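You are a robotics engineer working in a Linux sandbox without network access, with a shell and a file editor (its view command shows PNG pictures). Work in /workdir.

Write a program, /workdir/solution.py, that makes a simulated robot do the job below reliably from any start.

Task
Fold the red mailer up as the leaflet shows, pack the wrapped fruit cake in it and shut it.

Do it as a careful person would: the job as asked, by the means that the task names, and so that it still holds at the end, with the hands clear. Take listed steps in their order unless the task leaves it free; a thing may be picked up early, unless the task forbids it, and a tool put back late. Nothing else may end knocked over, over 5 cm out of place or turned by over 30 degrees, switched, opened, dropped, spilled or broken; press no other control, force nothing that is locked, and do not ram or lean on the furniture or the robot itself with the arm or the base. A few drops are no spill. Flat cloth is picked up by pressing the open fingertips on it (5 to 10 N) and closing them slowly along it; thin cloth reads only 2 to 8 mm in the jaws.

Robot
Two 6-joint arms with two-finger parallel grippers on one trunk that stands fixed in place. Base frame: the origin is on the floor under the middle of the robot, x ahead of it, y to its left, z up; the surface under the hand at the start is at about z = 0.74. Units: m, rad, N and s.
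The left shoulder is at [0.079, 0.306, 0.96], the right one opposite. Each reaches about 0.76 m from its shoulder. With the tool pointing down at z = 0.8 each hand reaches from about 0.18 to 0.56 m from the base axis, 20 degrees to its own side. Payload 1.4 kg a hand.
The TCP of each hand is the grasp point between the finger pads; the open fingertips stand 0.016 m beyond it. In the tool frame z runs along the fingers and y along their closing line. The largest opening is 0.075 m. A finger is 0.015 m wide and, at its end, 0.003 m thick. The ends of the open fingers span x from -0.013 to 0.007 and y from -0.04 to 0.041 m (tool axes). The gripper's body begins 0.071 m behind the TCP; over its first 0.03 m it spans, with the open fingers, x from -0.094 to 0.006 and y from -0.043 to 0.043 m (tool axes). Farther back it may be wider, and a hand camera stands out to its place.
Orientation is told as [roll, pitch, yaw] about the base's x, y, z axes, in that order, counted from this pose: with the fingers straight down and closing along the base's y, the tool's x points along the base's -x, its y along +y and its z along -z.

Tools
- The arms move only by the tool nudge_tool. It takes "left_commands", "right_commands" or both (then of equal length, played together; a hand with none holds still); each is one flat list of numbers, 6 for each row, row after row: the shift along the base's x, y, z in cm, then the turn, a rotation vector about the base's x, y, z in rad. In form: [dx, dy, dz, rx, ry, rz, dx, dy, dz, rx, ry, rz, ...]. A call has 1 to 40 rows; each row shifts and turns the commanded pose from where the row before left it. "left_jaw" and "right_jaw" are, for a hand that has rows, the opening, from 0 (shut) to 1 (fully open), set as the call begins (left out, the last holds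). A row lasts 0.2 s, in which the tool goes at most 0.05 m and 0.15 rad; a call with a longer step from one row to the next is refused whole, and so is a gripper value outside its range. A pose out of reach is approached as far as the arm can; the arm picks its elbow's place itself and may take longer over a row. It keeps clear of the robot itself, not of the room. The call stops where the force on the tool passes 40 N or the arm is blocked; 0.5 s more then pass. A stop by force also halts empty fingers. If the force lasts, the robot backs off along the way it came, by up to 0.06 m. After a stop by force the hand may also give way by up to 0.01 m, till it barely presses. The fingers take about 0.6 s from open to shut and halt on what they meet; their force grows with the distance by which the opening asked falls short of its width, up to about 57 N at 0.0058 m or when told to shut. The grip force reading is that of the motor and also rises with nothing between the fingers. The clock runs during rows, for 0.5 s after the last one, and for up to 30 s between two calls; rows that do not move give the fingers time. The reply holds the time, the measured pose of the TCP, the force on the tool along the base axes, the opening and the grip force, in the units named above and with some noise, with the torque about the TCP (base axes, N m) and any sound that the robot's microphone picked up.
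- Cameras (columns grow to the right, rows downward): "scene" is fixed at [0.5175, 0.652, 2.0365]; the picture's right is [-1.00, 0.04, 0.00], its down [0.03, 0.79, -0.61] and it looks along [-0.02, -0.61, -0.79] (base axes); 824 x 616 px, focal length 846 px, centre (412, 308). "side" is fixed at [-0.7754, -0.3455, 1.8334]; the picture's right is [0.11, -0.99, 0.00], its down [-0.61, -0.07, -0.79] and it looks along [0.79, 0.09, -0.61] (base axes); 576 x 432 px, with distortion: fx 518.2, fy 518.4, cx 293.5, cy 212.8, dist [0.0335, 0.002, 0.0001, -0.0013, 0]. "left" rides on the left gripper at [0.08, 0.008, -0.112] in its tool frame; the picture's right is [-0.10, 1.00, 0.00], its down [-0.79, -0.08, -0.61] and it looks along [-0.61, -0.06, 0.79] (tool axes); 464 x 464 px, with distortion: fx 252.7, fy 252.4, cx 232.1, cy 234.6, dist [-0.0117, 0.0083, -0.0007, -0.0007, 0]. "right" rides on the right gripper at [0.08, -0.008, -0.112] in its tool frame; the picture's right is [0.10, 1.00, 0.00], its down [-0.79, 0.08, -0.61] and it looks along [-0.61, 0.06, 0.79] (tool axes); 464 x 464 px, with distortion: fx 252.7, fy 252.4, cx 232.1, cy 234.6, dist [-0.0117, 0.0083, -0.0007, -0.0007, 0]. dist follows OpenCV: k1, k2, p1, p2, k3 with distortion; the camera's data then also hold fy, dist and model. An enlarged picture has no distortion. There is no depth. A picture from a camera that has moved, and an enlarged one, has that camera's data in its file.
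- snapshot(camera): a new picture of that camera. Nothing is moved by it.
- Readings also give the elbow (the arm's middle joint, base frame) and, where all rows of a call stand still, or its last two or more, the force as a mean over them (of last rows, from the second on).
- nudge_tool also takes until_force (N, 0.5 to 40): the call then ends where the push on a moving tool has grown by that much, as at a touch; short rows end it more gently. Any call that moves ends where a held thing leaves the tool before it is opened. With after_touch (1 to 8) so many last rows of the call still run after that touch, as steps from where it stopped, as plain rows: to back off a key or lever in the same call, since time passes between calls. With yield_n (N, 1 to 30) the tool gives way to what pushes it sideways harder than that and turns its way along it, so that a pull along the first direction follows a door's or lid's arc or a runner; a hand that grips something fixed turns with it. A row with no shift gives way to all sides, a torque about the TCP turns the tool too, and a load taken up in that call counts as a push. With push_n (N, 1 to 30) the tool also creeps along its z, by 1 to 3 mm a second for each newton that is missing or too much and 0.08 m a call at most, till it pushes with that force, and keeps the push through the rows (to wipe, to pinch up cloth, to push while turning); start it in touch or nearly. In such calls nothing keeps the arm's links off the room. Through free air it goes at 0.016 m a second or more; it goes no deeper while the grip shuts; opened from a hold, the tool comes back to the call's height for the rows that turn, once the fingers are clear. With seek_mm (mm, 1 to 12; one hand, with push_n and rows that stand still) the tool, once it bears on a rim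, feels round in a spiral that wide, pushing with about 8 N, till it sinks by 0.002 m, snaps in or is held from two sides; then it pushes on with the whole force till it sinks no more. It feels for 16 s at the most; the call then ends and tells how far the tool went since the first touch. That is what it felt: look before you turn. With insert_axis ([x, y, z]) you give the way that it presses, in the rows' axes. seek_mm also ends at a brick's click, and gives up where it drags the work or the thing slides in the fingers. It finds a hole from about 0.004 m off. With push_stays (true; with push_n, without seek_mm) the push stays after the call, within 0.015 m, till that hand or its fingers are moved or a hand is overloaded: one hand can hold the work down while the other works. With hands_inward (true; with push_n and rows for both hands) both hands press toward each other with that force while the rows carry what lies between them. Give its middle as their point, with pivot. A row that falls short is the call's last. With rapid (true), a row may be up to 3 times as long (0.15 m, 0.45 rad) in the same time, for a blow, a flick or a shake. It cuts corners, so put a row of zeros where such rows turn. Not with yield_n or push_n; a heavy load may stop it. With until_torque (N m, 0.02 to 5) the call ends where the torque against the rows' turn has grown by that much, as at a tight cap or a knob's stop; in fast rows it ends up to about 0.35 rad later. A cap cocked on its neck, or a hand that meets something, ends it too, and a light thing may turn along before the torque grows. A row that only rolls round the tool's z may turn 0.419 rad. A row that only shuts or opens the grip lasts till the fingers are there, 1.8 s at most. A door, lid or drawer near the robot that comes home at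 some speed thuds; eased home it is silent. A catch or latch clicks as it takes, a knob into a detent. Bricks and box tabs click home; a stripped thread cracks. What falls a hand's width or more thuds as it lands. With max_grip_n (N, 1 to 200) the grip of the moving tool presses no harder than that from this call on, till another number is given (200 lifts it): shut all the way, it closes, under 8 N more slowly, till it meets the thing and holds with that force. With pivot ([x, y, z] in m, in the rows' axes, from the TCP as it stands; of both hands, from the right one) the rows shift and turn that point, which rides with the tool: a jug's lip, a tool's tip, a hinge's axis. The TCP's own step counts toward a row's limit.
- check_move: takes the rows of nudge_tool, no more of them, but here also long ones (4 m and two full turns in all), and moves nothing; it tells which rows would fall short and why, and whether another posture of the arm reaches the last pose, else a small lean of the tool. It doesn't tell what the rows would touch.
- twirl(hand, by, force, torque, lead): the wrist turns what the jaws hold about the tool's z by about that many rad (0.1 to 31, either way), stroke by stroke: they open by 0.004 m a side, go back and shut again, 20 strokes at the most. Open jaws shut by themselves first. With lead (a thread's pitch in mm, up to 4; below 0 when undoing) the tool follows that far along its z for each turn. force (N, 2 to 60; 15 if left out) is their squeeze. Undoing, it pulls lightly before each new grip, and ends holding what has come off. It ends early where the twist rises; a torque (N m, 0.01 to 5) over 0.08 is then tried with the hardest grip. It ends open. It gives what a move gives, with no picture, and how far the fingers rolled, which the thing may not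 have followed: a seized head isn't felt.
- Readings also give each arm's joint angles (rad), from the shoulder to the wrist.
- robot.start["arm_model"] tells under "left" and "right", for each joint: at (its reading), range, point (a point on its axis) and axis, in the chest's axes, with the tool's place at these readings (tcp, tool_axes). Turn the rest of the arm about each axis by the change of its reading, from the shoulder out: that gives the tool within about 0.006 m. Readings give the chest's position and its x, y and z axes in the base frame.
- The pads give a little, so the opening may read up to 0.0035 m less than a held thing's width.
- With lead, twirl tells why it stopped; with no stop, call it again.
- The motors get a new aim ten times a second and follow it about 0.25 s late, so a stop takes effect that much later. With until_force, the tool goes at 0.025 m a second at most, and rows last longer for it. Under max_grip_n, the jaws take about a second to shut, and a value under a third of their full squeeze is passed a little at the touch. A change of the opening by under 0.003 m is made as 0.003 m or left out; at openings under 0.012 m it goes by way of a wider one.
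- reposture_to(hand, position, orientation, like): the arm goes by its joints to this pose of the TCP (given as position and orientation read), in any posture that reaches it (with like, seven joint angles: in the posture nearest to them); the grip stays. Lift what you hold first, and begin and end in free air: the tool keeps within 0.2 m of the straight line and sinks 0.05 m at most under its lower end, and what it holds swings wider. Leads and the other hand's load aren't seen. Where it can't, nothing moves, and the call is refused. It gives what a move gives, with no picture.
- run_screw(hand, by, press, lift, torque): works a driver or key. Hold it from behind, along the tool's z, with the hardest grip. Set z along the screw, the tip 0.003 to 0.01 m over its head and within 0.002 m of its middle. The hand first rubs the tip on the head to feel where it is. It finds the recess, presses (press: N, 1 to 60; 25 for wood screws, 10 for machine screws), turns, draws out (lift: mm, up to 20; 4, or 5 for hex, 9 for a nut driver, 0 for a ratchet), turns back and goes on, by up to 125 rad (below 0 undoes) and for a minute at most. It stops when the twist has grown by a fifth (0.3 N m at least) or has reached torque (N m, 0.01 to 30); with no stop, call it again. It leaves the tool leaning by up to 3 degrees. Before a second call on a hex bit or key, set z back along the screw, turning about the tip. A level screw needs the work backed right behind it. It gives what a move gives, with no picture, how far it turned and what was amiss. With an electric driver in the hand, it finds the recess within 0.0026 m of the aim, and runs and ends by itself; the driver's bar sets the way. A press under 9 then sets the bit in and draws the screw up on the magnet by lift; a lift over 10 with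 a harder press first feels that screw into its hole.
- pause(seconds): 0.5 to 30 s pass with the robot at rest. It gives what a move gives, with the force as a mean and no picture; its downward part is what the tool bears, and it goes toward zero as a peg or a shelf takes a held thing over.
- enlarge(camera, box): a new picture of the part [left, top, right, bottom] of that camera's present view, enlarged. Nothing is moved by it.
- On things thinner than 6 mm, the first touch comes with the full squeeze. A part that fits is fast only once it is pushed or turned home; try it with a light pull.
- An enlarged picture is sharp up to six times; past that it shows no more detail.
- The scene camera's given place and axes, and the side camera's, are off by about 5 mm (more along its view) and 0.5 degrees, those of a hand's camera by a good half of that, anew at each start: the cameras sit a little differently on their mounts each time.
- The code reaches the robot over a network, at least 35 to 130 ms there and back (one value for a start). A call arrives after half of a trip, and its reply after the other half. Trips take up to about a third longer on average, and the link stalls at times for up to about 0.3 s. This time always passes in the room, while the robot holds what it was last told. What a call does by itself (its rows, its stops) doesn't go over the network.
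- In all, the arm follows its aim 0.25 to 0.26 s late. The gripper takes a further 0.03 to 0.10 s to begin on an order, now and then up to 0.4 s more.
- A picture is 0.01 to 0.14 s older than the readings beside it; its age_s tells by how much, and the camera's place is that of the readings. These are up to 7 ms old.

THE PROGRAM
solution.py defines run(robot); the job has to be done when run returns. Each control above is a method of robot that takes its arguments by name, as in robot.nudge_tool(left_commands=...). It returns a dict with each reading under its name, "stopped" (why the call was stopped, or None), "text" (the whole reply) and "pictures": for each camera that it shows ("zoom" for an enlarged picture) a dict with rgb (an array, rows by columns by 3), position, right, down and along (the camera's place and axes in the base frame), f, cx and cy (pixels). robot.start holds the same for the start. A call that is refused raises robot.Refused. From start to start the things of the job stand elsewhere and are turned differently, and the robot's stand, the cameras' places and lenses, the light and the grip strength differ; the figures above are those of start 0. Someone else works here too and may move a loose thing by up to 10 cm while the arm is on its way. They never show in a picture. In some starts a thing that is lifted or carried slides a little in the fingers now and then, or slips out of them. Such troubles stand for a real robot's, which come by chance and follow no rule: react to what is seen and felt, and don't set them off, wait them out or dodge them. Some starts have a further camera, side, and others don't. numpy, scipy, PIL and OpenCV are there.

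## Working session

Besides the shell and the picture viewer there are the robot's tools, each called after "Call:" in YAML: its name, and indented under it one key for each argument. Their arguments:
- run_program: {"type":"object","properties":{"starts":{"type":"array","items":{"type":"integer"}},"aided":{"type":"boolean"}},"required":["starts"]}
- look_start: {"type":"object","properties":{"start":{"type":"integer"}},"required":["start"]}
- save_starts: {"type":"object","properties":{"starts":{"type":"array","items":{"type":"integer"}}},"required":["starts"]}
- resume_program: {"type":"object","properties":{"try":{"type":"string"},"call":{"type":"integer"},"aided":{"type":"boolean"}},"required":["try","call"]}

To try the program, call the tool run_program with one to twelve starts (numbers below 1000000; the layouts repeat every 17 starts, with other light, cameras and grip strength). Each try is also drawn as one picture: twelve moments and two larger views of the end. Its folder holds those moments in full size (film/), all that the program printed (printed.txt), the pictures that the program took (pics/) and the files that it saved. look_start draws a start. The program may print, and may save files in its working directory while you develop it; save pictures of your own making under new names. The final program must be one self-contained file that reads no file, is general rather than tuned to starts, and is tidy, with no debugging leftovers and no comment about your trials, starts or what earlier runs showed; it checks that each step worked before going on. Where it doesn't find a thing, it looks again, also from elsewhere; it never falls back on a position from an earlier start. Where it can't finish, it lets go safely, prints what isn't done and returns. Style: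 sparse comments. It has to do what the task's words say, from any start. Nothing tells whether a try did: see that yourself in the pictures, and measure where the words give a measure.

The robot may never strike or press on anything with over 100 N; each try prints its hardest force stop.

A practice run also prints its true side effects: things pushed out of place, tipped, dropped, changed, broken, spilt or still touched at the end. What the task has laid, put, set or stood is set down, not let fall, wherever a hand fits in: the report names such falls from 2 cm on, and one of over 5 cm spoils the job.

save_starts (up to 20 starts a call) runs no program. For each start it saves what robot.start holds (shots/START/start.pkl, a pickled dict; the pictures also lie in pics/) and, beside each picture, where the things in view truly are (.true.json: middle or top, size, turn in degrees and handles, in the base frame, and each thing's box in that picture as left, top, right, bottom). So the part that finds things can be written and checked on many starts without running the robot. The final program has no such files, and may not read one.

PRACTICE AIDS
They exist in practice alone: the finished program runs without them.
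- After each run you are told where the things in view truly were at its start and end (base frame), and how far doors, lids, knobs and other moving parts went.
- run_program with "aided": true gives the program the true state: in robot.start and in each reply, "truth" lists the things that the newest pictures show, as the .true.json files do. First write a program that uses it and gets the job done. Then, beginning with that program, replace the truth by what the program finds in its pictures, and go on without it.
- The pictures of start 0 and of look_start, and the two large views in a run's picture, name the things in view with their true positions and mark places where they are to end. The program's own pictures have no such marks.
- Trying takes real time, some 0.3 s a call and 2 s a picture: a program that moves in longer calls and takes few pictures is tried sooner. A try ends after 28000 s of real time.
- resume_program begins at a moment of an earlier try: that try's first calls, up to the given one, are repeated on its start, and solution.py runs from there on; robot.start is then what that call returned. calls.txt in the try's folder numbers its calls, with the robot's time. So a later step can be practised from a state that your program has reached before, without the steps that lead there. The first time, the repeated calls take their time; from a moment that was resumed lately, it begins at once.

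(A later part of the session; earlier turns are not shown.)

```bash
cd /workdir && ls && cat mk.py && python3 mk.py && wc -l clean.py && awk 'length>120 {print NR": "$0}' clean.py
```

```text
b.sh
cal2.pkl
cal3.pkl
calfit.py
clean.py
col.py
d1.txt
d2.txt
dev.py
dev2.py
dry.py
e.py
e1.py
e2.py
e3.py
e4.py
e5.py
ed.py
ev.py
f1.py
f2.py
fake.py
fing.py
ik.py
j1.py
k1.py
lay.py
lays.py
lib0.py
lib1.py
mk.py
mom.py
mont.py
off.py
old
p1.py
p2.py
p3.py
p4.py
pics
reach.py
rec.py
rect0.py
room.py
runs
s1.py
s2.py
s3.py
s4.py
s5.py
s6.py
s7.py
shots
sm.py
solution.py
st2.py
start0
stiff.py
stiff2.py
syn.py
t10.py
t11.py
t12.py
t13.py
t14.py
t15.py
t16.py
t17.py
t18.py
t19.py
t20.py
t21.py
t22.py
t23.py
t24.py
t25.py
t26.py
t27.py
t28.py
t29.py
t3.py
t30.py
t31.py
t32.py
t33.py
t34.py
t35.py
t36.py
t37.py
t38.py
t39.py
t4.py
t40.py
t41.py
t42.py
t43.py
t44.py
t45.py
t46.py
t47.py
t48.py
t49.py
t5.py
t50.py
t51.py
t52.py
t6.py
t7.py
t8.py
t9.py
top.py
v
vis0.py
x1.py
x2.py
x3.py
x4.py
x5.py
x6.py
import re
s=''.join(open(f+'.py').read() for f in 'k1 f1 p1 p2 p3 f2 p4 j1'.split())
s=re.sub(r", tag=(?:'[^']*'|str\(way\))",'',s)
s=re.sub(r"; rig\.say\([^\n;]*\)",'',s); s=s.replace('; st(rig, side)','')
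s=re.sub(r"\n *(sight_blank\.info|calibrate\.left) = [^\n]*",'',s)
assert not re.search(r"tag=|\bst\(|\.say\(|open\(",s)
open('clean.py','w').write(s); compile(s,'clean','exec'); print(len(s.split('\n')),'lines; longest',max(map(len,s.split('\n'))))
1722 lines; longest 158
1721 clean.py
94:         self.offsets, self.shift, tilt, self.mount, twist, (self.depth,) = np.split(errors * ARM_ERRORS, [6, 9, 12, 15, 18])
130:         span = complex(wrist[2] + P[0, 2] - P[1, 2], np.hypot(*wrist[:2]) + P[0, 0] - P[1, 0]) - last * np.exp(1j * pitch)
136:         return sign * [swing, shoulder, elbow, (pitch - shoulder - elbow + np.pi) % (2 * np.pi) - np.pi, yaw, roll] + STRETCHED
160:     """The panels of the die-cut card: parent, a point of the crease, the crease's axis, outline. The floor can rock on the table."""
166:         'flap': ('lid', (243.6, 0), -Y, symmetric([(243.6, 91.6), (277, 91.6), (286, 90), (293, 85), (297.5, 78), (299, 70)])),
220:         return np.array(self.read(side, 'position')) * 1000, Rotation.from_euler('xyz', self.read(side, 'orientation')).as_matrix() @ DOWN
375:     rig.go(side, (point + 5 * Z, R), (point + (-10, 0, 45), R), (point + (-25, 0, 110), R), (at(side, -45, 130, 170), R))
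386:     rig.go(side, (point, R), (point + 8 * Z, R), (at(side, 0, 112, 90), R), (at(side, -20, 150, 130), R), (at(side, -30, 190, 170), R))
393:         return on('front', at(side, -61.5 - reach, y, 1.5), angles), turn(Y, floor + angles['front'] - 90) @ hand(side, 90, lean)
419:         point = on('front', at(side, -124, 78, 0), angles) - (np.interp(angle, [30, 70], [-1, 4]), 0, np.interp(angle, [30, 70], [20, 14]))
457:     """One hand pins the back wall, the other swings the floor up by the front wall; let down again, the lid stands off the table."""
493:     """A fingertip on the outside of an ear, bending it to this angle. The back ear is pushed low, or its wall would give."""
516:     rig.go(side, *[on_ear(side, wall, rig.angles, a, np.interp(a, [-10, 10], [0, 1])) for a in np.linspace(-10, top, 14)])
550:     """The inner fingertip's way up a side panel and over the wall's top, with the hand's lean and the force it needs."""
553:         yield at(side, -8, 108 + 125 * c + np.interp(a, [25, 35, 60], [14, 0, 4]), 125 * s - 20), lean, 1.3 * (a > 30) * at(side, 0, -1, c)
570:     rig.go(side, (at(side, 0, 210, 190), hand(side, 170, 40, 120)), beside_lid(side, start), behind_lid(side, start, 0), jaws=0)
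647:     rig.go(side, *[on_flap_edge(side, *way) for way in ((-5, 50, 0.6), (-12, 75, 1), (-24, 95, 1), (-36, top, 1))], hold=2)
682:     return on('flap', at(side, 243.6 + reach, -15, -4.5), angles), hand(side, 90, 32, 130), strain * (bend * square + pull * along)
817:         finger = np.array([(6, 0, 0), (6, 3, 0), (-6, 3, 0), (-6, 0, 0), (6, 0, -78), (6, 32, -78), (-50, 32, -61), (-95, 0, -63)])
871: AROUND_BLANK = symmetric([(-150, 60), (-150, 130), (-115, 190), (-85, 215), (-40, 265), (40, 265), (85, 215), (125, 185),
960: MAP = np.stack(np.meshgrid(np.arange(CORNER[0], 1000, CELL), np.arange(CORNER[1], 700, CELL), TABLE, indexing='ij'), -1)[:, :, 0]
970:         hidden = view.hidden | (cv2.dilate(view.draw([view.project(laid(face, cake)) for face in CAKE]), None, iterations=12) > 0)
971:         traits = [np.where(hidden, np.nan, trait) for trait in ((r - b) / 0.045, (2 * g - r - b) / 0.05, np.log(rgb.sum(2) + 20) / 1.1)]
976:         odd = np.max([np.abs(sample(trait, pixels) - mean) for trait, mean in zip(traits, np.nanpercentile(usual, 40, 1))], 0)
985:     spots = (poses[:, :1] + 1j * poses[:, 1:2]) + np.exp(1j * np.radians(poses[:, 2:])) * (points[:, 0] + 1j * points[:, 1])
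1003:     return lambda points: ndimage.map_coordinates(field, np.moveaxis(points - CORNER, -1, 0) / CELL, order=1, mode='nearest')
1010: OUTLINE = spaced(symmetric([(-124, 105), (-106, 161), (-63, 171), (-56, 238), (56, 238), (63, 171), (177, 150), (218, 150),
1041:                 found.append((near.sum() - np.searchsorted(along, offset - 6) / 3, angle, depths[near].mean() - 2 if near.any() else offset))
1055:         misses = ((self.depth(corner) + 29) / 5, (corner[:, 0] - 298) / 12, (poses[:, 2] - 0.6 * self.angle) / 5, poses[:, 1] / 150)
1063:         return np.square(misses).sum(0) + self.crowding([*ELBOW_ROOM, (250, self.edge * 290), (300, 90), (300, -90)], poses)
1079:         routes = [(start + shares * (goal - start) + np.sin(np.pi * shares) * (*bow, 0), bow) for bow in grid(*[(-60, 61, 15)] * 2)]
1096:             now, then, edge = ((short(room(placed(CAKE_OUTLINE, poses)), 32) ** 2).sum(1) / 100 for room in (needed, later, self.depth))
1099:                       short(side * (spots[:, 1] - self.home[1]), 60), short(needed(placed(CAKE_OUTLINE, poses)).min(1), 22) / 2)
1100:             cost = (now + np.minimum(then, 7) + edge + np.square(misses).sum(0) + np.linalg.norm(spots - cake[:2], axis=1) / 100
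1138:         if R[:, 2] @ way < 0.08 and (track + R @ BOOM)[:, 0].min() > SHELF and rig.reaches(side, *((point, R) for point in track)):
1159:     rig.move({s: [(np.r_[point[:2], rig.aim[s][0][2]], R, 5.5 * unit(way) - 12 * Z) for point, way in zip(track[1:], np.diff(track, axis=0))]
1161:     rig.move({s: [(point, R, -8 * Z), (point + 8 * Z, R), (point + 170 * Z, R)] for s, (point, R, _) in rig.aim.items()})
1199:     """For each hand, the nearer first: the quadrant of its shoulder in the cake's frame, the way to it, and a pose to look from."""
1241:             points = signs * [(100, 10, 36), (98, 7, 0), (78, 7, 0), (58, 28, 0), (30, 50, 0), (42, 66, 4)] + (lean - 28) * Z
1330:     weights, poses = zip(*((weight, aligned(pose, best)) for weight, pose in found if np.linalg.norm((pose - best)[:2]) < 40))
1366:         found = min(found, fitted(search(views, pattern, pose, (reach, reach, 40), (13, 13, 8))[0]), key=lambda one: one[0])
1374: CLOSE = [((0, 190, 150), (170, 8, 90)), ((-10, 70, 120), (180, 24, 180)), ((-30, 30, 150), (90, 0, 90)), ((-20, 90, 130), (90, 28, 100)),
1399:             found = sight_blank(view, pose) or sight_blank(view, search([view], BLANK_PATTERN, pose, (150, 150, 16), (15, 15, 4))[0])
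1426:         return [view for poses in OVERVIEW for view in self.views_from({s: (point, hand(s, *axes)) for s, (point, axes) in poses.items()})]
1430:         return next(([pose] for pose, _, view in sorted(guesses, key=lambda guess: -guess[1]) if sight_blank(view, pose)), [])
1436:         rig.move({s: [((max(rig.aim[s][0][0], 345), rig.aim[s][0][1], 315), hand(s, 180, 24, 180))] for s in SIDES}, jaws=JAWS)
1537:         """Comes over the cake until it is seen to lie still; tells the first hand and way that are in reach, or None."""
1616:         return room.needed(self.pose, {name: room.goals[name] for name in stages}), room.needed(room.home, {'work': room.home})
1622:             if room.suits(stage, self.pose, max(5, 2 * attempt - 3)) and not self.in_the_way(room.needed(self.pose, {stage: self.pose}), margin):
1671:         self.fold('the front wall', 'edge', {'front': 72}, {'front': 84, ('front ear', LEFT): -5, ('front ear', RIGHT): -5}, fold_front_wall, edge, 156)
1673:         self.fold('the back wall', None, {'back': 85}, {'back': 88, ('back ear', LEFT): -13, ('back ear', RIGHT): -13}, crease_back_wall, edge, 150, spare=10)
1680:                 self.fold('an ear', 'work', {ear: 60}, {ear: 87, wall: 72}, fold_ear, side, wall, self.room.edge, 160 if wall == 'back' else 155)
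1685:             self.fold('a side wall', 'work', {('outer', side): 22}, {('outer', side): 33, 'front': 83}, crease_side, side)
1687:             locked = {('outer', side): 90, ('rim', side): 81, ('inner', side): 98, ('front ear', side): 90, ('back ear', side): 90, 'front': 89, 'back': 89}
```

```bash
cd /workdir && mkdir -p old/ctx16 && cp k1.py f1.py p1.py p2.py p3.py f2.py p4.py j1.py dev.py clean.py old/ctx16/ && wc -l k1.py f1.py p1.py p2.py p3.py f2.py p4.py j1.py && cat k1.py
```

```text
  316 k1.py
  386 f1.py
  165 p1.py
   90 p2.py
  149 p3.py
  194 f2.py
  162 p4.py
  261 j1.py
 1723 total
"""Folds the red mailer, packs the fruit cake and shuts the lid.

Hand poses are those of the fingertips, in mm and degrees, in the mailer's frame:
origin on the table under the middle of its floor, x toward the lid, y to the left.
"""
from contextlib import suppress
from itertools import takewhile

import cv2
import numpy as np
from scipy import ndimage
from scipy.optimize import least_squares
from scipy.spatial.transform import Rotation

LEFT, RIGHT = 1, -1
SIDES = (LEFT, RIGHT)
NAME = {LEFT: 'left', RIGHT: 'right'}
JOINTS = [0, 1, 3, 4, 5, 6]
STIFFNESS = np.array([250, 300, 350, 22, 14, 10.0])
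ARM_ERRORS = np.r_[np.radians([3] * 6), 2, 2, 2, np.radians([0.4] * 3), 2.5, 2.5, 5, np.radians([0.3] * 3), 0.005]
STRETCHED = np.array([0, 0, np.pi / 2, 0, np.pi / 2, 0])
DOWN = np.diag([-1.0, 1, -1])
X, Y, Z = np.eye(3)
TIP = 16.0
JAWS = 75.0
TABLE = 740.0
BASE = np.zeros(3)
SHIFT = 0.5


class Trouble(Exception):
    pass


def rot(vector):
    return cv2.Rodrigues(np.array(vector, float))[0]


def turn(axis, degrees):
    return rot(np.asarray(axis) * np.radians(degrees))


def rotvec(matrix):
    return Rotation.from_matrix(matrix).as_rotvec()


def heading(degrees):
    return turn(Z, degrees)[:, 0]


def hand(side, boom, lean=0.0, toward=90.0):
    """Tool axes with the camera boom at an azimuth and the hand leaning toward another; mirrored for RIGHT."""
    return turn(heading(side * toward + 90), lean) @ turn(Z, side * boom - 180) @ DOWN


def at(side, x, y, z):
    return np.array([x, side * y, z], float)


def unit(vector):
    return np.asarray(vector, float) / np.linalg.norm(vector)


def push(force, offset):
    """The wrench of a force that the hand exerts at an offset from its fingertips."""
    return np.r_[force, np.cross(np.asarray(offset) / 1000, force)]


def picture_axes(picture):
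    return Rotation.from_matrix(np.array([picture[k] for k in ('right', 'down', 'along')]).T).as_matrix()


class Arm:
    """Kinematics in the base frame (mm), with the joint offsets that the calibration finds."""

    def __init__(self, start, side):
        model, chest = start['arm_model'][NAME[side]], np.array(start['chest position'])
        axes = np.array(model['axis'])[JOINTS]
        self.zero = np.array(model['at'])[JOINTS]
        self.limits = np.array(model['range'])[JOINTS]
        self.points = (np.array(model['point'])[JOINTS] + chest) * 1000
        self.axes = axes / np.linalg.norm(axes, axis=1)[:, None]
        self.tcp = (np.array(model['tcp']) + chest) * 1000
        self.tool = Rotation.from_matrix(np.array(model['tool_axes']).T).as_matrix()
        picture = start['pictures'][NAME[side]]
        self.eye = self.tool.T @ (np.array(picture['position']) * 1000 - self.tcp) - TIP * Z
        self.gaze = self.tool.T @ picture_axes(picture)
        self.tcp, self.tool, self.points, self.axes = self.chain(STRETCHED)
        self.zero = STRETCHED
        self.correct(np.zeros(len(ARM_ERRORS)))

    def correct(self, errors):
        self.errors = errors
        self.offsets, self.shift, tilt, self.mount, twist, (self.depth,) = np.split(errors * ARM_ERRORS, [6, 9, 12, 15, 18])
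        self.tilt, self.twist = rot(tilt), rot(twist)

    def chain(self, q):
        R, t, points, axes = np.eye(3), np.zeros(3), [], []
        for point, axis, angle in zip(self.points, self.axes, q - self.zero):
            point, axis = R @ point + t, R @ axis
            points.append(point)
            axes.append(axis)
            step = rot(axis * angle)
            R, t = step @ R, step @ (t - point) + point
        return R @ self.tcp + t, R @ self.tool, np.array(points), np.array(axes)

    def pose(self, readings):
        """Where the fingertips truly are, and the tool's axes."""
        tcp, R = self.chain(readings + self.offsets)[:2]
        return self.points[0] + self.shift + self.tilt @ (tcp + TIP * R[:, 2] - self.points[0]), self.tilt @ R

    def camera(self, readings):
        tip, R = self.pose(readings)
        return tip + R @ (self.eye + self.gaze @ self.mount), R @ self.twist @ self.gaze

    def give(self, q, wrench):
        """How far the soft joints yield while the fingertips exert a wrench."""
        tcp, R, points, axes = self.chain(q)
        return (np.cross(axes, (tcp + TIP * R[:, 2] - points) / 1000) @ wrench[:3] + axes @ wrench[3:]) / STIFFNESS

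    def posture(self, tip, R):
        """Joint angles that put the fingertips there, or None."""
        P, sign = self.points, np.sign(self.axes.sum(1))
        knuckle = np.array([P[4, 0], P[0, 1], P[5, 2]])
        whole = R @ self.tool.T
        wrist = tip - R[:, 2] * TIP - whole @ (self.tcp - knuckle) - P[0]
        swing = np.arctan2(wrist[1], wrist[0])
        pitch, yaw, roll = Rotation.from_matrix(rot(-swing * Z) @ whole).as_euler('YZX')
        upper, fore, last = (complex(v[2], v[0]) for v in (P[2] - P[1], P[3] - P[2], knuckle - P[3]))
        span = complex(wrist[2] + P[0, 2] - P[1, 2], np.hypot(*wrist[:2]) + P[0, 0] - P[1, 0]) - last * np.exp(1j * pitch)
        cosine = (abs(span) ** 2 - abs(upper) ** 2 - abs(fore) ** 2) / (2 * abs(upper) * abs(fore))
        if abs(cosine) > 0.985:
            return None
        elbow = np.arccos(cosine) - np.angle(fore / upper)
        shoulder = np.angle(span / (upper + fore * np.exp(1j * elbow)))
        return sign * [swing, shoulder, elbow, (pitch - shoulder - elbow + np.pi) % (2 * np.pi) - np.pi, yaw, roll] + STRETCHED

    def solve(self, tip, R):
        """The readings at which the fingertips are truly there, or None."""
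        q = self.posture(self.points[0] + (tip - self.shift - self.points[0]) @ self.tilt, self.tilt.T @ R)
        return q - self.offsets if q is not None and self.margin(q - self.offsets) > 0.03 else None

    def joints_of(self, picture):
        R = picture_axes(picture) @ self.gaze.T
        return self.posture(np.array(picture['position']) * 1000 - R @ self.eye, R)

    def margin(self, q):
        return min((q - self.limits[:, 0]).min(), (self.limits[:, 1] - q).min())


def mirrored(points):
    return [(x, -y) for x, y in points]


def symmetric(points):
    return points + mirrored(points)[::-1]


def blank():
    """The panels of the die-cut card: parent, a point of the crease, the crease's axis, outline. The floor can rock on the table."""
    panels = {
        'floor': (None, (61.5, 0), Y, symmetric([(-61.5, 108.2), (61.5, 108.2)])),
        'front': ('floor', (-61.5, 0), Y, symmetric([(-114, 3), (-118, 9), (-124, 10.6), (-124, 105), (-61.5, 105)])),
        'back': ('floor', (61.5, 0), -Y, symmetric([(61.5, 105), (124.6, 105)])),
        'lid': ('back', (124.6, 0), -Y, symmetric([(124.6, 96.6), (243.6, 96.6)])),
        'flap': ('lid', (243.6, 0), -Y, symmetric([(243.6, 91.6), (277, 91.6), (286, 90), (293, 85), (297.5, 78), (299, 70)])),
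    }
    ear = [(64.3, 105), (64.3, 157), (68, 161), (106.5, 161), (120.3, 136), (122, 105)]
    inner = [(58.7, 178), (55.8, 237.5), (44, 237.5), (42, 240.5), (22, 240.5), (20, 237.5)]
    wing = [(127, 96.6), (128, 104), (133, 115), (143, 126), (158, 138), (177, 149.7), (218, 149.7), (236.5, 96.6)]
    for s in SIDES:
        for name, parent, crease, outline in (
                ('front ear', 'front', 105, [(-x, y) for x, y in ear]),
                ('back ear', 'back', 105, ear),
                ('outer', 'floor', 108.2, [(-62.7, 108.2), (-62.7, 171.3), (62.7, 171.3), (62.7, 108.2)]),
                ('rim', ('outer', s), 171.3, [(-58.7, 171.3), (-58.7, 178), (58.7, 178), (58.7, 171.3)]),
                ('inner', ('rim', s), 178, inner + [(-x, y) for x, y in inner[::-1]]),
                ('wing', 'lid', 96.6, wing)):
            panels[name, s] = (parent, (0, s * crease), s * X, outline if s > 0 else mirrored(outline))
    return panels


PANELS = blank()
CARD = 3.0


def placement(panel, angles):
    """Rotation and shift that take a point of the flat card to where the folds have brought it."""
    parent, crease, axis, _ = PANELS[panel]
    R, t = placement(parent, angles) if parent else (np.eye(3), np.zeros(3))
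    fold, crease = turn(axis, angles.get(panel, 0)), np.r_[crease, CARD / 2]
    return R @ fold, R @ (crease - fold @ crease) + t


def on(panel, point, angles):
    R, t = placement(panel, angles)
    return np.asarray(point, float) @ R.T + t


class Hands:
    """Moves both hands along paths given in the mailer's frame."""

    def __init__(self, robot, start):
        self.robot, self.reply, self.clicks = robot, robot.start, 0
        self.angles = dict.fromkeys(PANELS, 0.0)
        self.arms = {s: Arm(start, s) for s in SIDES}
        self.origin, self.axes = TABLE * Z, np.eye(3)
        self.sync()

    def read(self, side, what):
        return self.reply[f'{NAME[side]}_{what}']

    def joints(self, side):
        return np.array(self.read(side, 'joint angles'))[JOINTS]

    def opening(self, side):
        return self.read(side, 'opening') * 1000

    def reading(self, side):
        return np.array(self.read(side, 'position')) * 1000, Rotation.from_euler('xyz', self.read(side, 'orientation')).as_matrix() @ DOWN

    def tip(self, side):
        tip, R = self.arms[side].pose(self.joints(side))
        return self.axes.T @ (tip - self.origin), self.axes.T @ R

    def sync(self):
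        self.sent, self.rests = {s: self.reading(s) for s in SIDES}, dict.fromkeys(SIDES, 0)
        self.aim_here()

    def trim(self, side):
        """At rest in free air the readings scatter round the commanded pose, which a stop leaves unknown."""
        self.rests[side] += 1
        (p0, R0), (p, R), share = self.sent[side], self.reading(side), 1 / self.rests[side]
        self.sent[side] = p0 + share * (p - p0), rot(share * rotvec(R @ R0.T)) @ R0

    def aim_here(self):
        self.aim = {s: (*self.tip(s), np.zeros(6)) for s in SIDES}

    def set_frame(self, pose):
        origin, axes = np.r_[pose[:2], TABLE], turn(Z, pose[2])
        change, shift = axes.T @ self.axes, axes.T @ (self.origin - origin)
        self.aim = {s: (change @ p + shift, change @ R, np.r_[change @ w[:3], change @ w[3:]])
                    for s, (p, R, w) in self.aim.items()}
        self.origin, self.axes = origin, axes

    def solve(self, side, point, R, slack=0):
        """Joint readings for a pose, or None; the hand may turn by the slack to get there."""
        arm, point = self.arms[side], self.origin + self.axes @ point
        across = unit(np.cross(point - arm.points[0], Z))
        turns = ((0, Z), *((sign * angle, axis) for angle in range(2, slack + 1, 2)
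                           for axis in (across, np.cross(across, Z), Z) for sign in (1, -1)))
        found = (arm.solve(point, turn(axis, angle) @ self.axes @ R) for angle, axis in turns)
        return next((q for q in found if q is not None), None)

    def reaches(self, side, *path):
        """Whether the arm gets to all these poses, and a little beyond."""
        beyond = self.origin - self.arms[side].points[0]
        return all(self.solve(side, point + spare * unit(point + beyond @ self.axes), R) is not None
                   for point, R, *_ in path for spare in (0, 6))

    def postures(self, side, start, goal, count):
        """Joint angles along a straight move, or along a move by the joints where that leaves the arm's reach."""
        (p0, R0), (p, R) = start, goal
        spin, shares = rotvec(R @ R0.T), np.arange(count + 1) / count
        angles = [self.solve(side, p0 + f * (p - p0), rot(f * spin) @ R0, 18) for f in shares]
        if angles[-1] is None:
            raise Trouble(f'the {NAME[side]} hand cannot reach {np.round(p)}')
        if any(q is None for q in angles[1:]):
            first = self.joints(side) if angles[0] is None else angles[0]
            angles = [first + f * (angles[-1] - first) for f in shares]
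        return zip(shares[1:], angles[1:])

    def rows(self, side, path, step):
        arm, rows, sent, (p0, R0, w0) = self.arms[side], [], self.sent[side], self.aim[side]
        for p, R, *wrench in path:
            p, R = p0 if p is None else np.array(p, float), R0 if R is None else R
            w = np.r_[wrench[0], 0, 0, 0][:6] if wrench else np.zeros(6)
            count = int(max(np.linalg.norm(p - p0) / step, np.linalg.norm(rotvec(R @ R0.T)) / min(0.13, step / 120),
                            np.linalg.norm((w - w0)[:3]) / 5)) + 1
            for f, q in self.postures(side, (p0, R0), (p, R), count):
                load = ((w0 + f * (w - w0)).reshape(2, 3) @ self.axes.T).ravel()
                new = arm.chain(q + arm.give(q, load))[:2]
                row = np.r_[(new[0] - sent[0]) / 10, rotvec(new[1] @ sent[1].T)]
                parts = int(max(np.linalg.norm(row[:3]) / 4.9, np.linalg.norm(row[3:]) / 0.148)) + 1
                rows += [(row / parts).tolist()] * parts
                sent = new
            p0, R0, w0 = p, R, w
        return rows, sent, (p0, R0, w0)

    def move(self, paths, step=40, hold=0, jaws=None, force=200, carrying=False):
        """Runs a path of (point, axes[, wrench]) for one hand or both; None keeps the point or axes."""
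        plans = {s: self.rows(s, path, step) for s, path in paths.items()}
        count = max(len(plan[0]) for plan in plans.values()) + hold
        options = {} if jaws is None else {'max_grip_n': force, **{f'{NAME[s]}_jaw': jaws / JAWS for s in paths}}
        for s, (_, sent, aim) in plans.items():
            self.sent[s], self.aim[s] = sent, aim
        for first in range(0, count, 40):
            for s, (rows, _, _) in plans.items():
                options[f'{NAME[s]}_commands'] = sum((rows + [[0.0] * 6] * count)[first:min(count, first + 40)], [])
            self.reply, options = self.robot.nudge_tool(**options), {}
            self.clicks += self.reply['text'].count('click')
            if self.reply['stopped'] or 'out of reach' in self.reply['text']:
                aims = dict(self.aim)
                self.sync()
                if 'left the tool' in self.reply['text'] and not carrying:
                    return self.move({s: [aims[s]] for s in SIDES}, step=10, hold=hold, carrying=True)
                raise Trouble(self.reply['stopped'] or 'an arm fell short of its aim')

    def go(self, side, *path, **options):
        self.move({side: path}, **options)

    def grip(self, side, opening, force=200, hold=4):
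        self.go(side, self.aim[side], jaws=opening, force=force, hold=hold)

    def wait(self, seconds):
        self.reply = self.robot.pause(seconds=seconds)
```

```bash
cd /workdir && cat f1.py
```

```text
def sole(R, opening=0.0):
    """How far the lowest corner of the fingertips lies below their middle."""
    return 6 * abs(R[2, 0]) + (opening / 2 + 3) * abs(R[2, 1])


def blend(x, knots, axes):
    """Tool axes part way along a list of them."""
    place = np.interp(x, knots, range(len(knots)))
    i = min(int(place), len(knots) - 2)
    return rot((place - i) * rotvec(axes[i + 1] @ axes[i].T)) @ axes[i]


def normal(panel, angles):
    return placement(panel, angles)[0][:, 2]


def press(rig, side, point, R, force):
    """Comes down on the card with shut fingers and keeps leaning on it."""
    point = point + sole(R) * Z
    rig.go(side, (point + 12 * Z, R))
    rig.go(side, (point - 3.5 * Z, R), step=4, hold=1, tag='touch')
    rig.go(side, (point - force / 7 * Z, R, -force * Z), hold=1, tag='press')
    if rig.tip(side)[0][2] < point[2] - 16:
        raise Trouble('a finger slid off the card')


def bear_down(rig, side, force):
    """Presses deeper by what the reading lacks of a downward force."""
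    for _ in range(2):
        point, R, wrench = rig.aim[side]
        rig.go(side, (point, R, wrench[:3] - np.clip(force - rig.read(side, 'ft_force')[2], 0, 10) * Z), hold=2, tag='borne')


def release(rig, side, height=110):
    point, R, _ = rig.aim[side]
    rig.go(side, (point + 5 * Z, R), (point + 18 * Z, R), (np.r_[point[:2], height], R))


def hold_flat(rig, side):
    R = hand(side, 170, 8)
    rig.go(side, (at(side, 0, 205, 100), R), (on('floor', at(side, 0, 205, 20), rig.angles), R), jaws=0)
    press(rig, side, at(side, 0, 205, CARD), R, 22)


def inside(side):
    return hand(side, 180, 24, 180)


def hold_floor(rig, side):
    R = inside(side)
    rig.go(side, (at(side, -45, 130, 170), R), (at(side, -35, 62, 110), R), (at(side, -22, 62, 45), R), jaws=0)
    press(rig, side, at(side, -10, 62, CARD), R, 12)


def leave_floor(rig, side):
    point, R, _ = rig.aim[side]
    rig.go(side, (point + 5 * Z, R), (point + (-10, 0, 45), R), (point + (-25, 0, 110), R), (at(side, -45, 130, 170), R))


def hold_rim(rig, side):
    R = hand(side, 180, 34, 100)
    rig.go(side, (at(side, -30, 190, 170), R), (at(side, -20, 150, 130), R), (at(side, 0, 112, 90), R), jaws=0)
    press(rig, side, at(side, 0, 103, 66.5), R, 24)


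def leave_rim(rig, side):
    point, R, _ = rig.aim[side]
    rig.go(side, (point, R), (point + 8 * Z, R), (at(side, 0, 112, 90), R), (at(side, -20, 150, 130), R), (at(side, -30, 190, 170), R))


def take_front(rig, side, y, lean=0, force=35):
    """Grips the standing front wall by its faces; a mailer that has rocked onto its lid is set level."""
    def grasp(floor, reach):
        angles = {**rig.angles, 'floor': floor}
        return on('front', at(side, -61.5 - reach, y, 1.5), angles), turn(Y, floor + angles['front'] - 90) @ hand(side, 90, lean)

    rocked = rig.angles['floor']
    above, R = grasp(rocked, 85)
    rig.go(side, (above + 50 * Z, R), (above, R), jaws=32)
    rig.go(side, grasp(rocked, 24), hold=1)
    rig.grip(side, 0, force)
    if not 0.5 < rig.opening(side) < 6:
        raise Trouble('the front wall is not in the fingers')
    if rocked > 4:
        rig.go(side, grasp(rocked / 2, 24), grasp(0, 24), step=15)
    return grasp(0, 24)


def let_go(rig, side, opening=28, lift=75):
    point, R, _ = rig.aim[side]
    rig.go(side, (point, R))
    rig.grip(side, opening)
    rig.go(side, (point - lift * R[:, 2], R), tag='let go')


def on_front(side, angle, force=4.2):
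    """A fingertip on the free edge of the front wall, later on its outside."""
    angles = {'front': angle}
    along, _, square = placement('front', angles)[0].T
    if angle < 90:
        point = on('front', at(side, -124, 78, 0), angles) - (np.interp(angle, [30, 70], [-1, 4]), 0, np.interp(angle, [30, 70], [20, 14]))
    else:
        point = on('front', at(side, -112, 78, -4), angles)
    R = turn(Y, np.interp(angle, [30, 70], [-20, 0])) @ hand(side, 90, 25)
    return point, R, force * (square + along * np.interp(angle, [15, 70], [1.8, 0]))


def fold_front_wall(rig, side, top):
    """Lifts the wall by the corner that juts over the table's edge, and bends it far past upright."""
    first = max(rig.angles['front'], 0)
    start, R, _ = on_front(side, first, 0)
    holding = hand(-side, 180, 25)
    rig.move({-side: [(at(side, 20, 15, 70), holding)], side: [(at(side, -135, 88, 100), R)]}, jaws=0)
    press(rig, -side, at(side, 20, 15, CARD), holding, 20)
    rig.go(side, (start + at(side, -14, 6, 40), R), (start + at(side, -12, 6, 0), R), step=20)
    rig.go(side, *[(start, R, force * X) for force in np.linspace(0, 7 if first < 20 else 1, 5)], step=4, hold=1, tag='edge')
    angles = np.r_[np.linspace(3, 60, 16), np.linspace(70, top, 12)]
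    rig.go(side, *[on_front(side, a, np.interp(a, [120, 156], [4.2, 7.5])) for a in angles if a > first], tag='arc')
    rig.wait(10)
    rig.go(side, *[on_front(side, a, f) for a, f in ((148, 3), (140, 2), (125, 1.5), (110, 1), (95, 0), (80, 0))], tag='off')
    rig.move({s: [(rig.aim[s][0] + 5 * Z, None), (np.r_[rig.aim[s][0][:2], 110], None)] for s in SIDES}, tag='front done')


def behind_lid(side, angle, moment=1.0, x=None):
    """A fingertip on the outside of the lid, bending the back wall to this angle."""
    x = x or np.interp(angle, [20, 80, 95, 112], [280, 262, 258, 232])
    angles = {'back': angle, 'lid': min(moment, 1) * np.interp(x, [124, 260], [0, 11])}
    point = on('lid', at(side, x, 55, np.interp(angle, [20, 80, 112], [-20, -14, -3])), angles)
    axes = [hand(side, *way) for way in ((218, 56, 133), (160, 50, 115), (105, 14, 70), (120, 10, 150))]
    return point, blend(angle, [50, 90, 115, 145], axes), moment * 270 / (x - 61.5) * normal('lid', angles)


def beside_lid(side, angle, y=175):
    point, R, _ = behind_lid(side, angle, 0)
    return at(side, point[0], y, point[2]), R


def break_back_crease(rig, side):
    """One hand pins the back wall, the other swings the floor up by the front wall; let down again, the lid stands off the table."""
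    grip, R = take_front(rig, side, 50, 25)
    pinning, hinge, foot = hand(-side, 90, 26, 120), np.array([61.5, 0, 1.5]), np.array([-61.5, 0, 1.5])
    rig.go(-side, (at(-side, 95, 75, 110), pinning), jaws=0)
    press(rig, -side, at(-side, 95, 55, CARD), pinning, 24)

    def swung(angle, strain=0.0):
        floor, wall = turn(Y, angle), turn(Y, min(angle, 22))
        return hinge + floor @ (foot - hinge) + wall @ (grip - foot), wall @ R, 3 * strain * floor[:, 2]

    rig.go(side, *[swung(a, 1) for a in np.linspace(6, 68, 9)], step=20, tag='swung')
    rig.wait(9)
    rig.go(side, *[swung(a) for a in (58, 47, 36)], step=20, tag='eased')
    rig.go(-side, (None, None), (rig.aim[-side][0] + 20 * Z, None), (at(-side, 85, 130, 150), pinning), tag='released')
    rig.go(side, *[swung(a) for a in (26, 15, 6, 0)], step=15, tag='lowered')
    let_go(rig, side, JAWS, 120)


def crease_back_wall(rig, side, top):
    start = min(rig.angles['back'] - 6, 75)
    hold_flat(rig, -side)
    rig.go(side, (at(side, 60, 215, 190), hand(side, 170, 40, 120)), beside_lid(side, start), jaws=0)
    rig.go(side, behind_lid(side, start, 0), tag='under')
    rig.go(side, *[behind_lid(side, a, np.interp(a, [start, 100], [0, 1])) for a in np.linspace(start, 122, 10)], tag='arc')
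    slide = [behind_lid(side, 122, 0.8, x) for x in (200, 170, 140, 113)]
    rig.go(side, *slide, step=15, tag='slid')
    rig.go(side, *[behind_lid(side, a, np.interp(a, [122, 156], [0.9, 1.45]), 113) for a in np.linspace(126, top, 6)], tag='pressed')
    bear_down(rig, side, 16)
    rig.wait(10)
    rig.go(side, *[behind_lid(side, a, 0.6, 113) for a in (top - 8, 136, 128)], *slide[::-1],
           *[behind_lid(side, a, np.interp(a, [90, 140], [0, 1])) for a in (122, 114, 106, 100, 94, 88, 82, 78)], tag='off')
    rig.go(side, beside_lid(side, 78, 190))
    release(rig, -side)


def on_ear(side, wall, angles, angle, moment=1.0):
    """A fingertip on the outside of an ear, bending it to this angle. The back ear is pushed low, or its wall would give."""
    ear = (f'{wall} ear', side)
    angles = {**angles, ear: angle}
    if wall == 'back':
        R = blend(angle, [0, 70, 140], [hand(side, 200, 54, 108), hand(side, 208, 54, 118), hand(side, 222, 54, 138)])
        x, y = np.interp(angle, [40, 100], [73.5, 93.5]), np.interp(angle, [40, 100], [148, 141])
    else:
        angles[wall] += moment * np.interp(angle, [95, 145], [max(90 - angles[wall], 6), 0])
        R, x, y = hand(side, 242, 12, 125), np.interp(angle, [50, 110], [-88, -95.5]), 142
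    return on(ear, at(side, x, y, -4), angles), R, moment * 2.3 * normal(ear, angles)


def fold_ear(rig, side, wall, edge, top):
    """A side panel that may jut over the table's edge is never pressed."""
    (hold_flat if side == edge else hold_floor)(rig, -side)
    start, R, _ = on_ear(side, wall, rig.angles, 0, 0)
    if wall == 'back':
        start = start + 32 * X
        way = [at(side, 30, 195, 110), at(side, start[0], 178, 70), at(side, start[0], 165, 25), start]
    else:
        start = start - 36 * X
        way = [np.r_[start[:2], 100], start]
    rig.go(side, *[(point, R) for point in way], jaws=0, tag='at ear')
    rig.go(side, *[on_ear(side, wall, rig.angles, a, np.interp(a, [-10, 10], [0, 1])) for a in np.linspace(-10, top, 14)], tag='ear')
    rig.wait(10)
    path = [on_ear(side, wall, rig.angles, a, np.interp(a, [85, top], [0, 1])) for a in np.linspace(top - 10, 75, 6)]
    point, R, _ = path[-1]
    rig.go(side, *path, (point - 75 * R[:, 2], R), tag='off')
    (release if side == edge else leave_floor)(rig, -side)


def hold_upright(rig, side, y, lean, force):
    """Grips the front wall, sets it upright and presses the mailer down by it."""
    grip, R = take_front(rig, side, y, lean, 200)
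    foot, upright = np.array([-61.5, 0, 1.5]), turn(Y, 90 - rig.angles['front'])
    grip, R = foot + upright @ (grip - foot), upright @ R
    rig.go(side, (grip, R, -force * Z), tag='upright')
    return grip, R


def crease_side(rig, side, top=64):
    """Rolls the mailer over the foot of a side wall, so that the table bends that wall up."""
    grip, R = hold_upright(rig, side, 68, -12, 4)
    hinge = at(side, 0, 108.2, 0)

    def rolled(angle, moment):
        roll = turn(X, -side * angle)
        point = hinge + roll @ (grip - hinge)
        return point, roll @ R, np.r_[0, 0, -4, push(-4 * Z, hinge - point)[3] - side * 0.17 * moment, 0, 0]

    rig.go(side, *[rolled(a, 1) for a in np.linspace(8, top, 8)], tag='rolled')
    rig.wait(8)
    rig.go(side, *[rolled(a, a > 40) for a in np.linspace(top - 8, 0, 8)], (grip, R), tag='back')
    let_go(rig, side)


def over_wall(side):
    """The inner fingertip's way up a side panel and over the wall's top, with the hand's lean and the force it needs."""
    for a, lean in zip((25, 35, 47, 60, 75, 88), (25, 25, 25, 19, 12, 6)):
        c, s, _ = heading(a)
        yield at(side, -8, 108 + 125 * c + np.interp(a, [25, 35, 60], [14, 0, 4]), 125 * s - 20), lean, 1.3 * (a > 30) * at(side, 0, -1, c)
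    for a in (0, 20, 40, 60, 80, 100, 115):
        c, s, _ = heading(a)
        yield at(side, -8, 106 - 41 * s + 3 * c, 66 + 41 * c + 3 * s), 0, 3.7 * at(side, 0, -c, -s)


def over_sprung_wall(side, outer):
    """The same for a wall that has been rolled and has sprung back: the outer finger holds it up."""
    for a, lean, back in ((outer - 14, 52, 50), (outer - 14, 52, 0), (70, 44, 0), (90, 35, 0), (90, 18, 0), (90, 0, 0)):
        (c, s, _), (upright, aslant, _) = heading(a), heading(lean)
        tip = at(side, -8, 111 + 45 * c - 51 * upright + back * aslant, 45 * s + 51 * aslant + back * upright)
        yield tip, lean, np.interp(a, [outer, 90], [0, 3]) * at(side, 0, -1, 0)


def square_back_wall(rig, side):
    """Folding the ears has opened the wall; while it leans, they stand too high for the inner wall to pass."""
    start = min(rig.angles['back'] - 10, 68)
    rig.go(side, (at(side, 0, 210, 190), hand(side, 170, 40, 120)), beside_lid(side, start), behind_lid(side, start, 0), jaws=0, tag='behind')
    rig.go(side, *[behind_lid(side, a, 0.3) for a in (72, 84, 94)], hold=8, tag='squared')
    rig.go(side, behind_lid(side, 85, 0), step=8)
    rig.go(side, behind_lid(side, 72, 0), beside_lid(side, 72, 190), (at(side, 0, 230, 190), hand(side, 170, 40, 120)), tag='off')


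def seat_tabs(rig, side):
    """Squeezes the double wall, then strokes it downward with a light grip until the tabs click into their slots."""
    R, before = inside(side), rig.clicks
    rig.go(side, (at(side, -8, 104, 19), R), jaws=0, hold=4, tag='squeeze'); st(rig, side)
    width = rig.opening(side)
    for tighter in (0.3, 0.8, 0, 1.3) * 2:
        rig.go(side, (at(side, -8, 105, 20), R), jaws=14, hold=3, tag='open'); st(rig, side)
        rig.grip(side, width - tighter); rig.say('again', [side]); st(rig, side)
        rig.go(side, (at(side, -8, 105, 11), R, -6 * Z), step=2, hold=2, tag='slide'); st(rig, side)
        if rig.clicks >= before + 2:
            return


def roll_side(rig, side):
    """Raises a side wall, rolls its inner wall over the ears and presses the tabs home."""
    grip, held = hold_upright(rig, -side, 62, 28, 12)
    square_back_wall(rig, side)
    R, half, path = inside(side), at(side, 0, 25.5, 0), []
    sprung = rig.angles['rim', side] + rig.angles['inner', side] > 60
    for point, angle, force in over_sprung_wall(side, rig.angles['outer', side]) if sprung else over_wall(side):
        lean = turn(X, -side * angle)
        path.append((point + lean @ half, lean @ R, push(force, -lean @ half)))
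    rig.go(side, (np.r_[path[0][0][:2], 150], path[0][1]), path[0], jaws=48, tag='outside')
    rig.go(side, *path[1:], step=20, tag='roll')
    for opening, z in ((44, 35), (37, 22), (29, 17)):
        rig.go(side, (at(side, -8, 110.5 - opening / 2, z), R), jaws=opening, tag='close')
    rig.go(-side, (grip, held), tag='eased')
    seat_tabs(rig, side)
    rig.go(side, (at(side, -8, 105, 12), R), (at(side, -8, 105, 85), R), jaws=26, tag='up')
    rig.grip(side, 0, hold=2)
    press(rig, side, at(side, -8, 103, 66.5), R, 22)
    rig.go(side, (None, None), (at(side, -8, 105, 90), R), (at(side, -25, 105, 120), R), (at(side, -45, 150, 170), R), tag='pressed')
    let_go(rig, -side)


def on_wing(side, angles, angle, moment=1.0):
    """A fingertip on the outside of a lid wing, bending it to this angle."""
    wing = ('wing', side)
    angles = {**angles, wing: angle, 'lid': angles['lid'] + 8 * moment * heading(angle)[0]}
    R = blend(angle, [0, 70], [hand(side, 228, 42, 122), hand(side, 232, 34, 122)])
    return on(wing, at(side, 180, 139, -5), angles), R, moment * 3.5 * normal(wing, angles)


def fold_wing(rig, side, top):
    grip, held = take_front(rig, -side, 45, 25)
    rig.go(-side, (grip, held, -8 * Z), tag='holding')
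    start, R, _ = on_wing(side, rig.angles, 0, 0)
    rig.go(side, (at(side, 10, 190, 140), R), (at(side, start[0] + 10, 172, 122), R), (start + 11 * X, R), jaws=0, tag='at wing')
    rig.go(side, *[on_wing(side, rig.angles, a, min(1, a / 12)) for a in np.linspace(0, top, 12)], tag='wing')
    rig.wait(8)
    path = [on_wing(side, rig.angles, a, np.interp(a, [85, top], [0, 1])) for a in np.linspace(top - 10, 70, 6)]
    rig.go(side, *path, (at(side, -20, 190, 150), None), tag='off')
    let_go(rig, -side)


def on_flap_edge(side, lid, flap, strain=0.0):
    """The tuck flap's free edge between the fingers."""
    angles = {'back': 90, 'lid': lid, 'flap': flap}
    into, across = -at(side, *heading(18)), -side * Z
    R = placement('flap', angles)[0] @ np.c_[np.cross(across, into), across, into]
    return on('flap', at(side, 268, 55, 1.5), angles), R, strain * np.r_[-3.6 * normal('lid', angles), -0.2 * Y]


def crease_flap(rig, side, top):
    hold_rim(rig, -side)
    grip, R, _ = on_flap_edge(side, rig.angles['lid'], max(rig.angles['flap'], 20))
    rig.go(side, (at(side, -20, 130, 250), R), (grip - 45 * R[:, 2], R), jaws=64, tag='over flap')
    rig.go(side, (grip, R), hold=1)
    rig.grip(side, 0, 35)
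    if not 0.5 < rig.opening(side) < 8:
        raise Trouble('the tuck flap is not in the fingers')
    rig.go(side, *[on_flap_edge(side, *way) for way in ((-5, 50, 0.6), (-12, 75, 1), (-24, 95, 1), (-36, top, 1))], hold=2, tag='creased')
    rig.wait(5)
    back = ((-27, 100, 0.6), (-15, 80, 0.2), (0, 62, -0.3), (12, 60, -0.3), (0, 60, 0))
    rig.go(side, *[on_flap_edge(side, *way) for way in back], step=20, tag='relaxed')
    rig.grip(side, 50)
    grip, R, _ = rig.aim[side]
    rig.go(side, (grip - 55 * R[:, 2], R), tag='let go')
    leave_rim(rig, -side)


def on_lid(side, angle, moment=1.0):
    """A fingertip on the outside of the lid."""
    angles = {'back': 90, 'lid': angle}
    point = on('lid', at(side, 226, -15, np.interp(angle, [0, 30], [-15, -4.5])), angles)
    return point, hand(side, 90, 32, 130), moment * 2.8 * normal('lid', angles)


def crease_lid(rig, side):
    hold_rim(rig, -side)
    first = rig.angles['lid'] - 5
    start, R, _ = on_lid(side, first, 0)
    rig.go(side, (at(side, 20, 20, 255), R), (np.r_[start[:2] - (10, 0), 228], R), (start, R), jaws=0, tag='behind')
    rig.go(side, *[on_lid(side, a, np.clip(a / 10, 0, 1)) for a in np.linspace(first + 5, 85, 14)], step=25, tag='lid')
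    rig.wait(8)
    rig.go(side, *[on_lid(side, a, 0) for a in (75, 60, 45, 35)], step=15, tag='eased')
    rig.go(side, (rig.aim[side][0] + 50 * Z, None))
    leave_rim(rig, -side)


def on_flap(side, lid, flap, strain=0.85, reach=31):
    """A fingertip on the outside of the tuck flap, with the force that holds flap and lid at these angles."""
    angles = {'back': 90, 'lid': lid, 'flap': flap}
    along, _, square = placement('flap', angles)[0].T
    bend = 5 * (flap - 57) / reach
    pull = (7 * (lid - 46) - bend * (reach + 119 * heading(flap)[0])) / 119
    return on('flap', at(side, 243.6 + reach, -15, -4.5), angles), hand(side, 90, 32, 130), strain * (bend * square + pull * along)


def tuck_flap(rig, side):
    """Bends the flap in behind the front wall, then presses the lid down."""
    hold_rim(rig, -side)
    start, R, _ = on_flap(side, rig.angles['lid'], rig.angles['flap'], 0)
    rig.go(side, (start + at(side, -8, 40, 80), R), (start + (-8, 0, 30), R), (start + (-4, 0, 10), R), jaws=0)
    rig.go(side, (start, R), step=15, tag='on flap')
    spot, held, down = rig.aim[-side]
    for way in ((60, 70), (64, 80), (61, 90), (57, 100), (57, 108), (64, 108), (72, 105)):
        point, R, force = on_flap(side, *way)
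        rig.move({side: [(point, R, force)], -side: [(spot, held, down[:3] - 0.5 * force[0] * X)]}, step=6, hold=1, tag=str(way))
    rig.move({side: [(point + (-3, 0, 0), R), (point + (-16, 0, 6), R)], -side: [(spot, held, down)]}, step=5, tag='eased')
    rig.go(side, ((-75, 0, 135), R), tag='off')
    rig.go(side, ((-35, 0, 135), R), ((-45, 0, 74), R, -2 * Z), step=10, tag='down')
    leave_rim(rig, -side)
    rig.go(side, ((-48, 0, 69), R, -8 * Z), step=5, tag='shut')
    rig.wait(10)
    rig.go(side, ((-48, 0, 74), R), ((-48, 0, 87), R), step=2, tag='eased')
    rig.go(side, (at(side, -70, 60, 160), R), tag='up')
```

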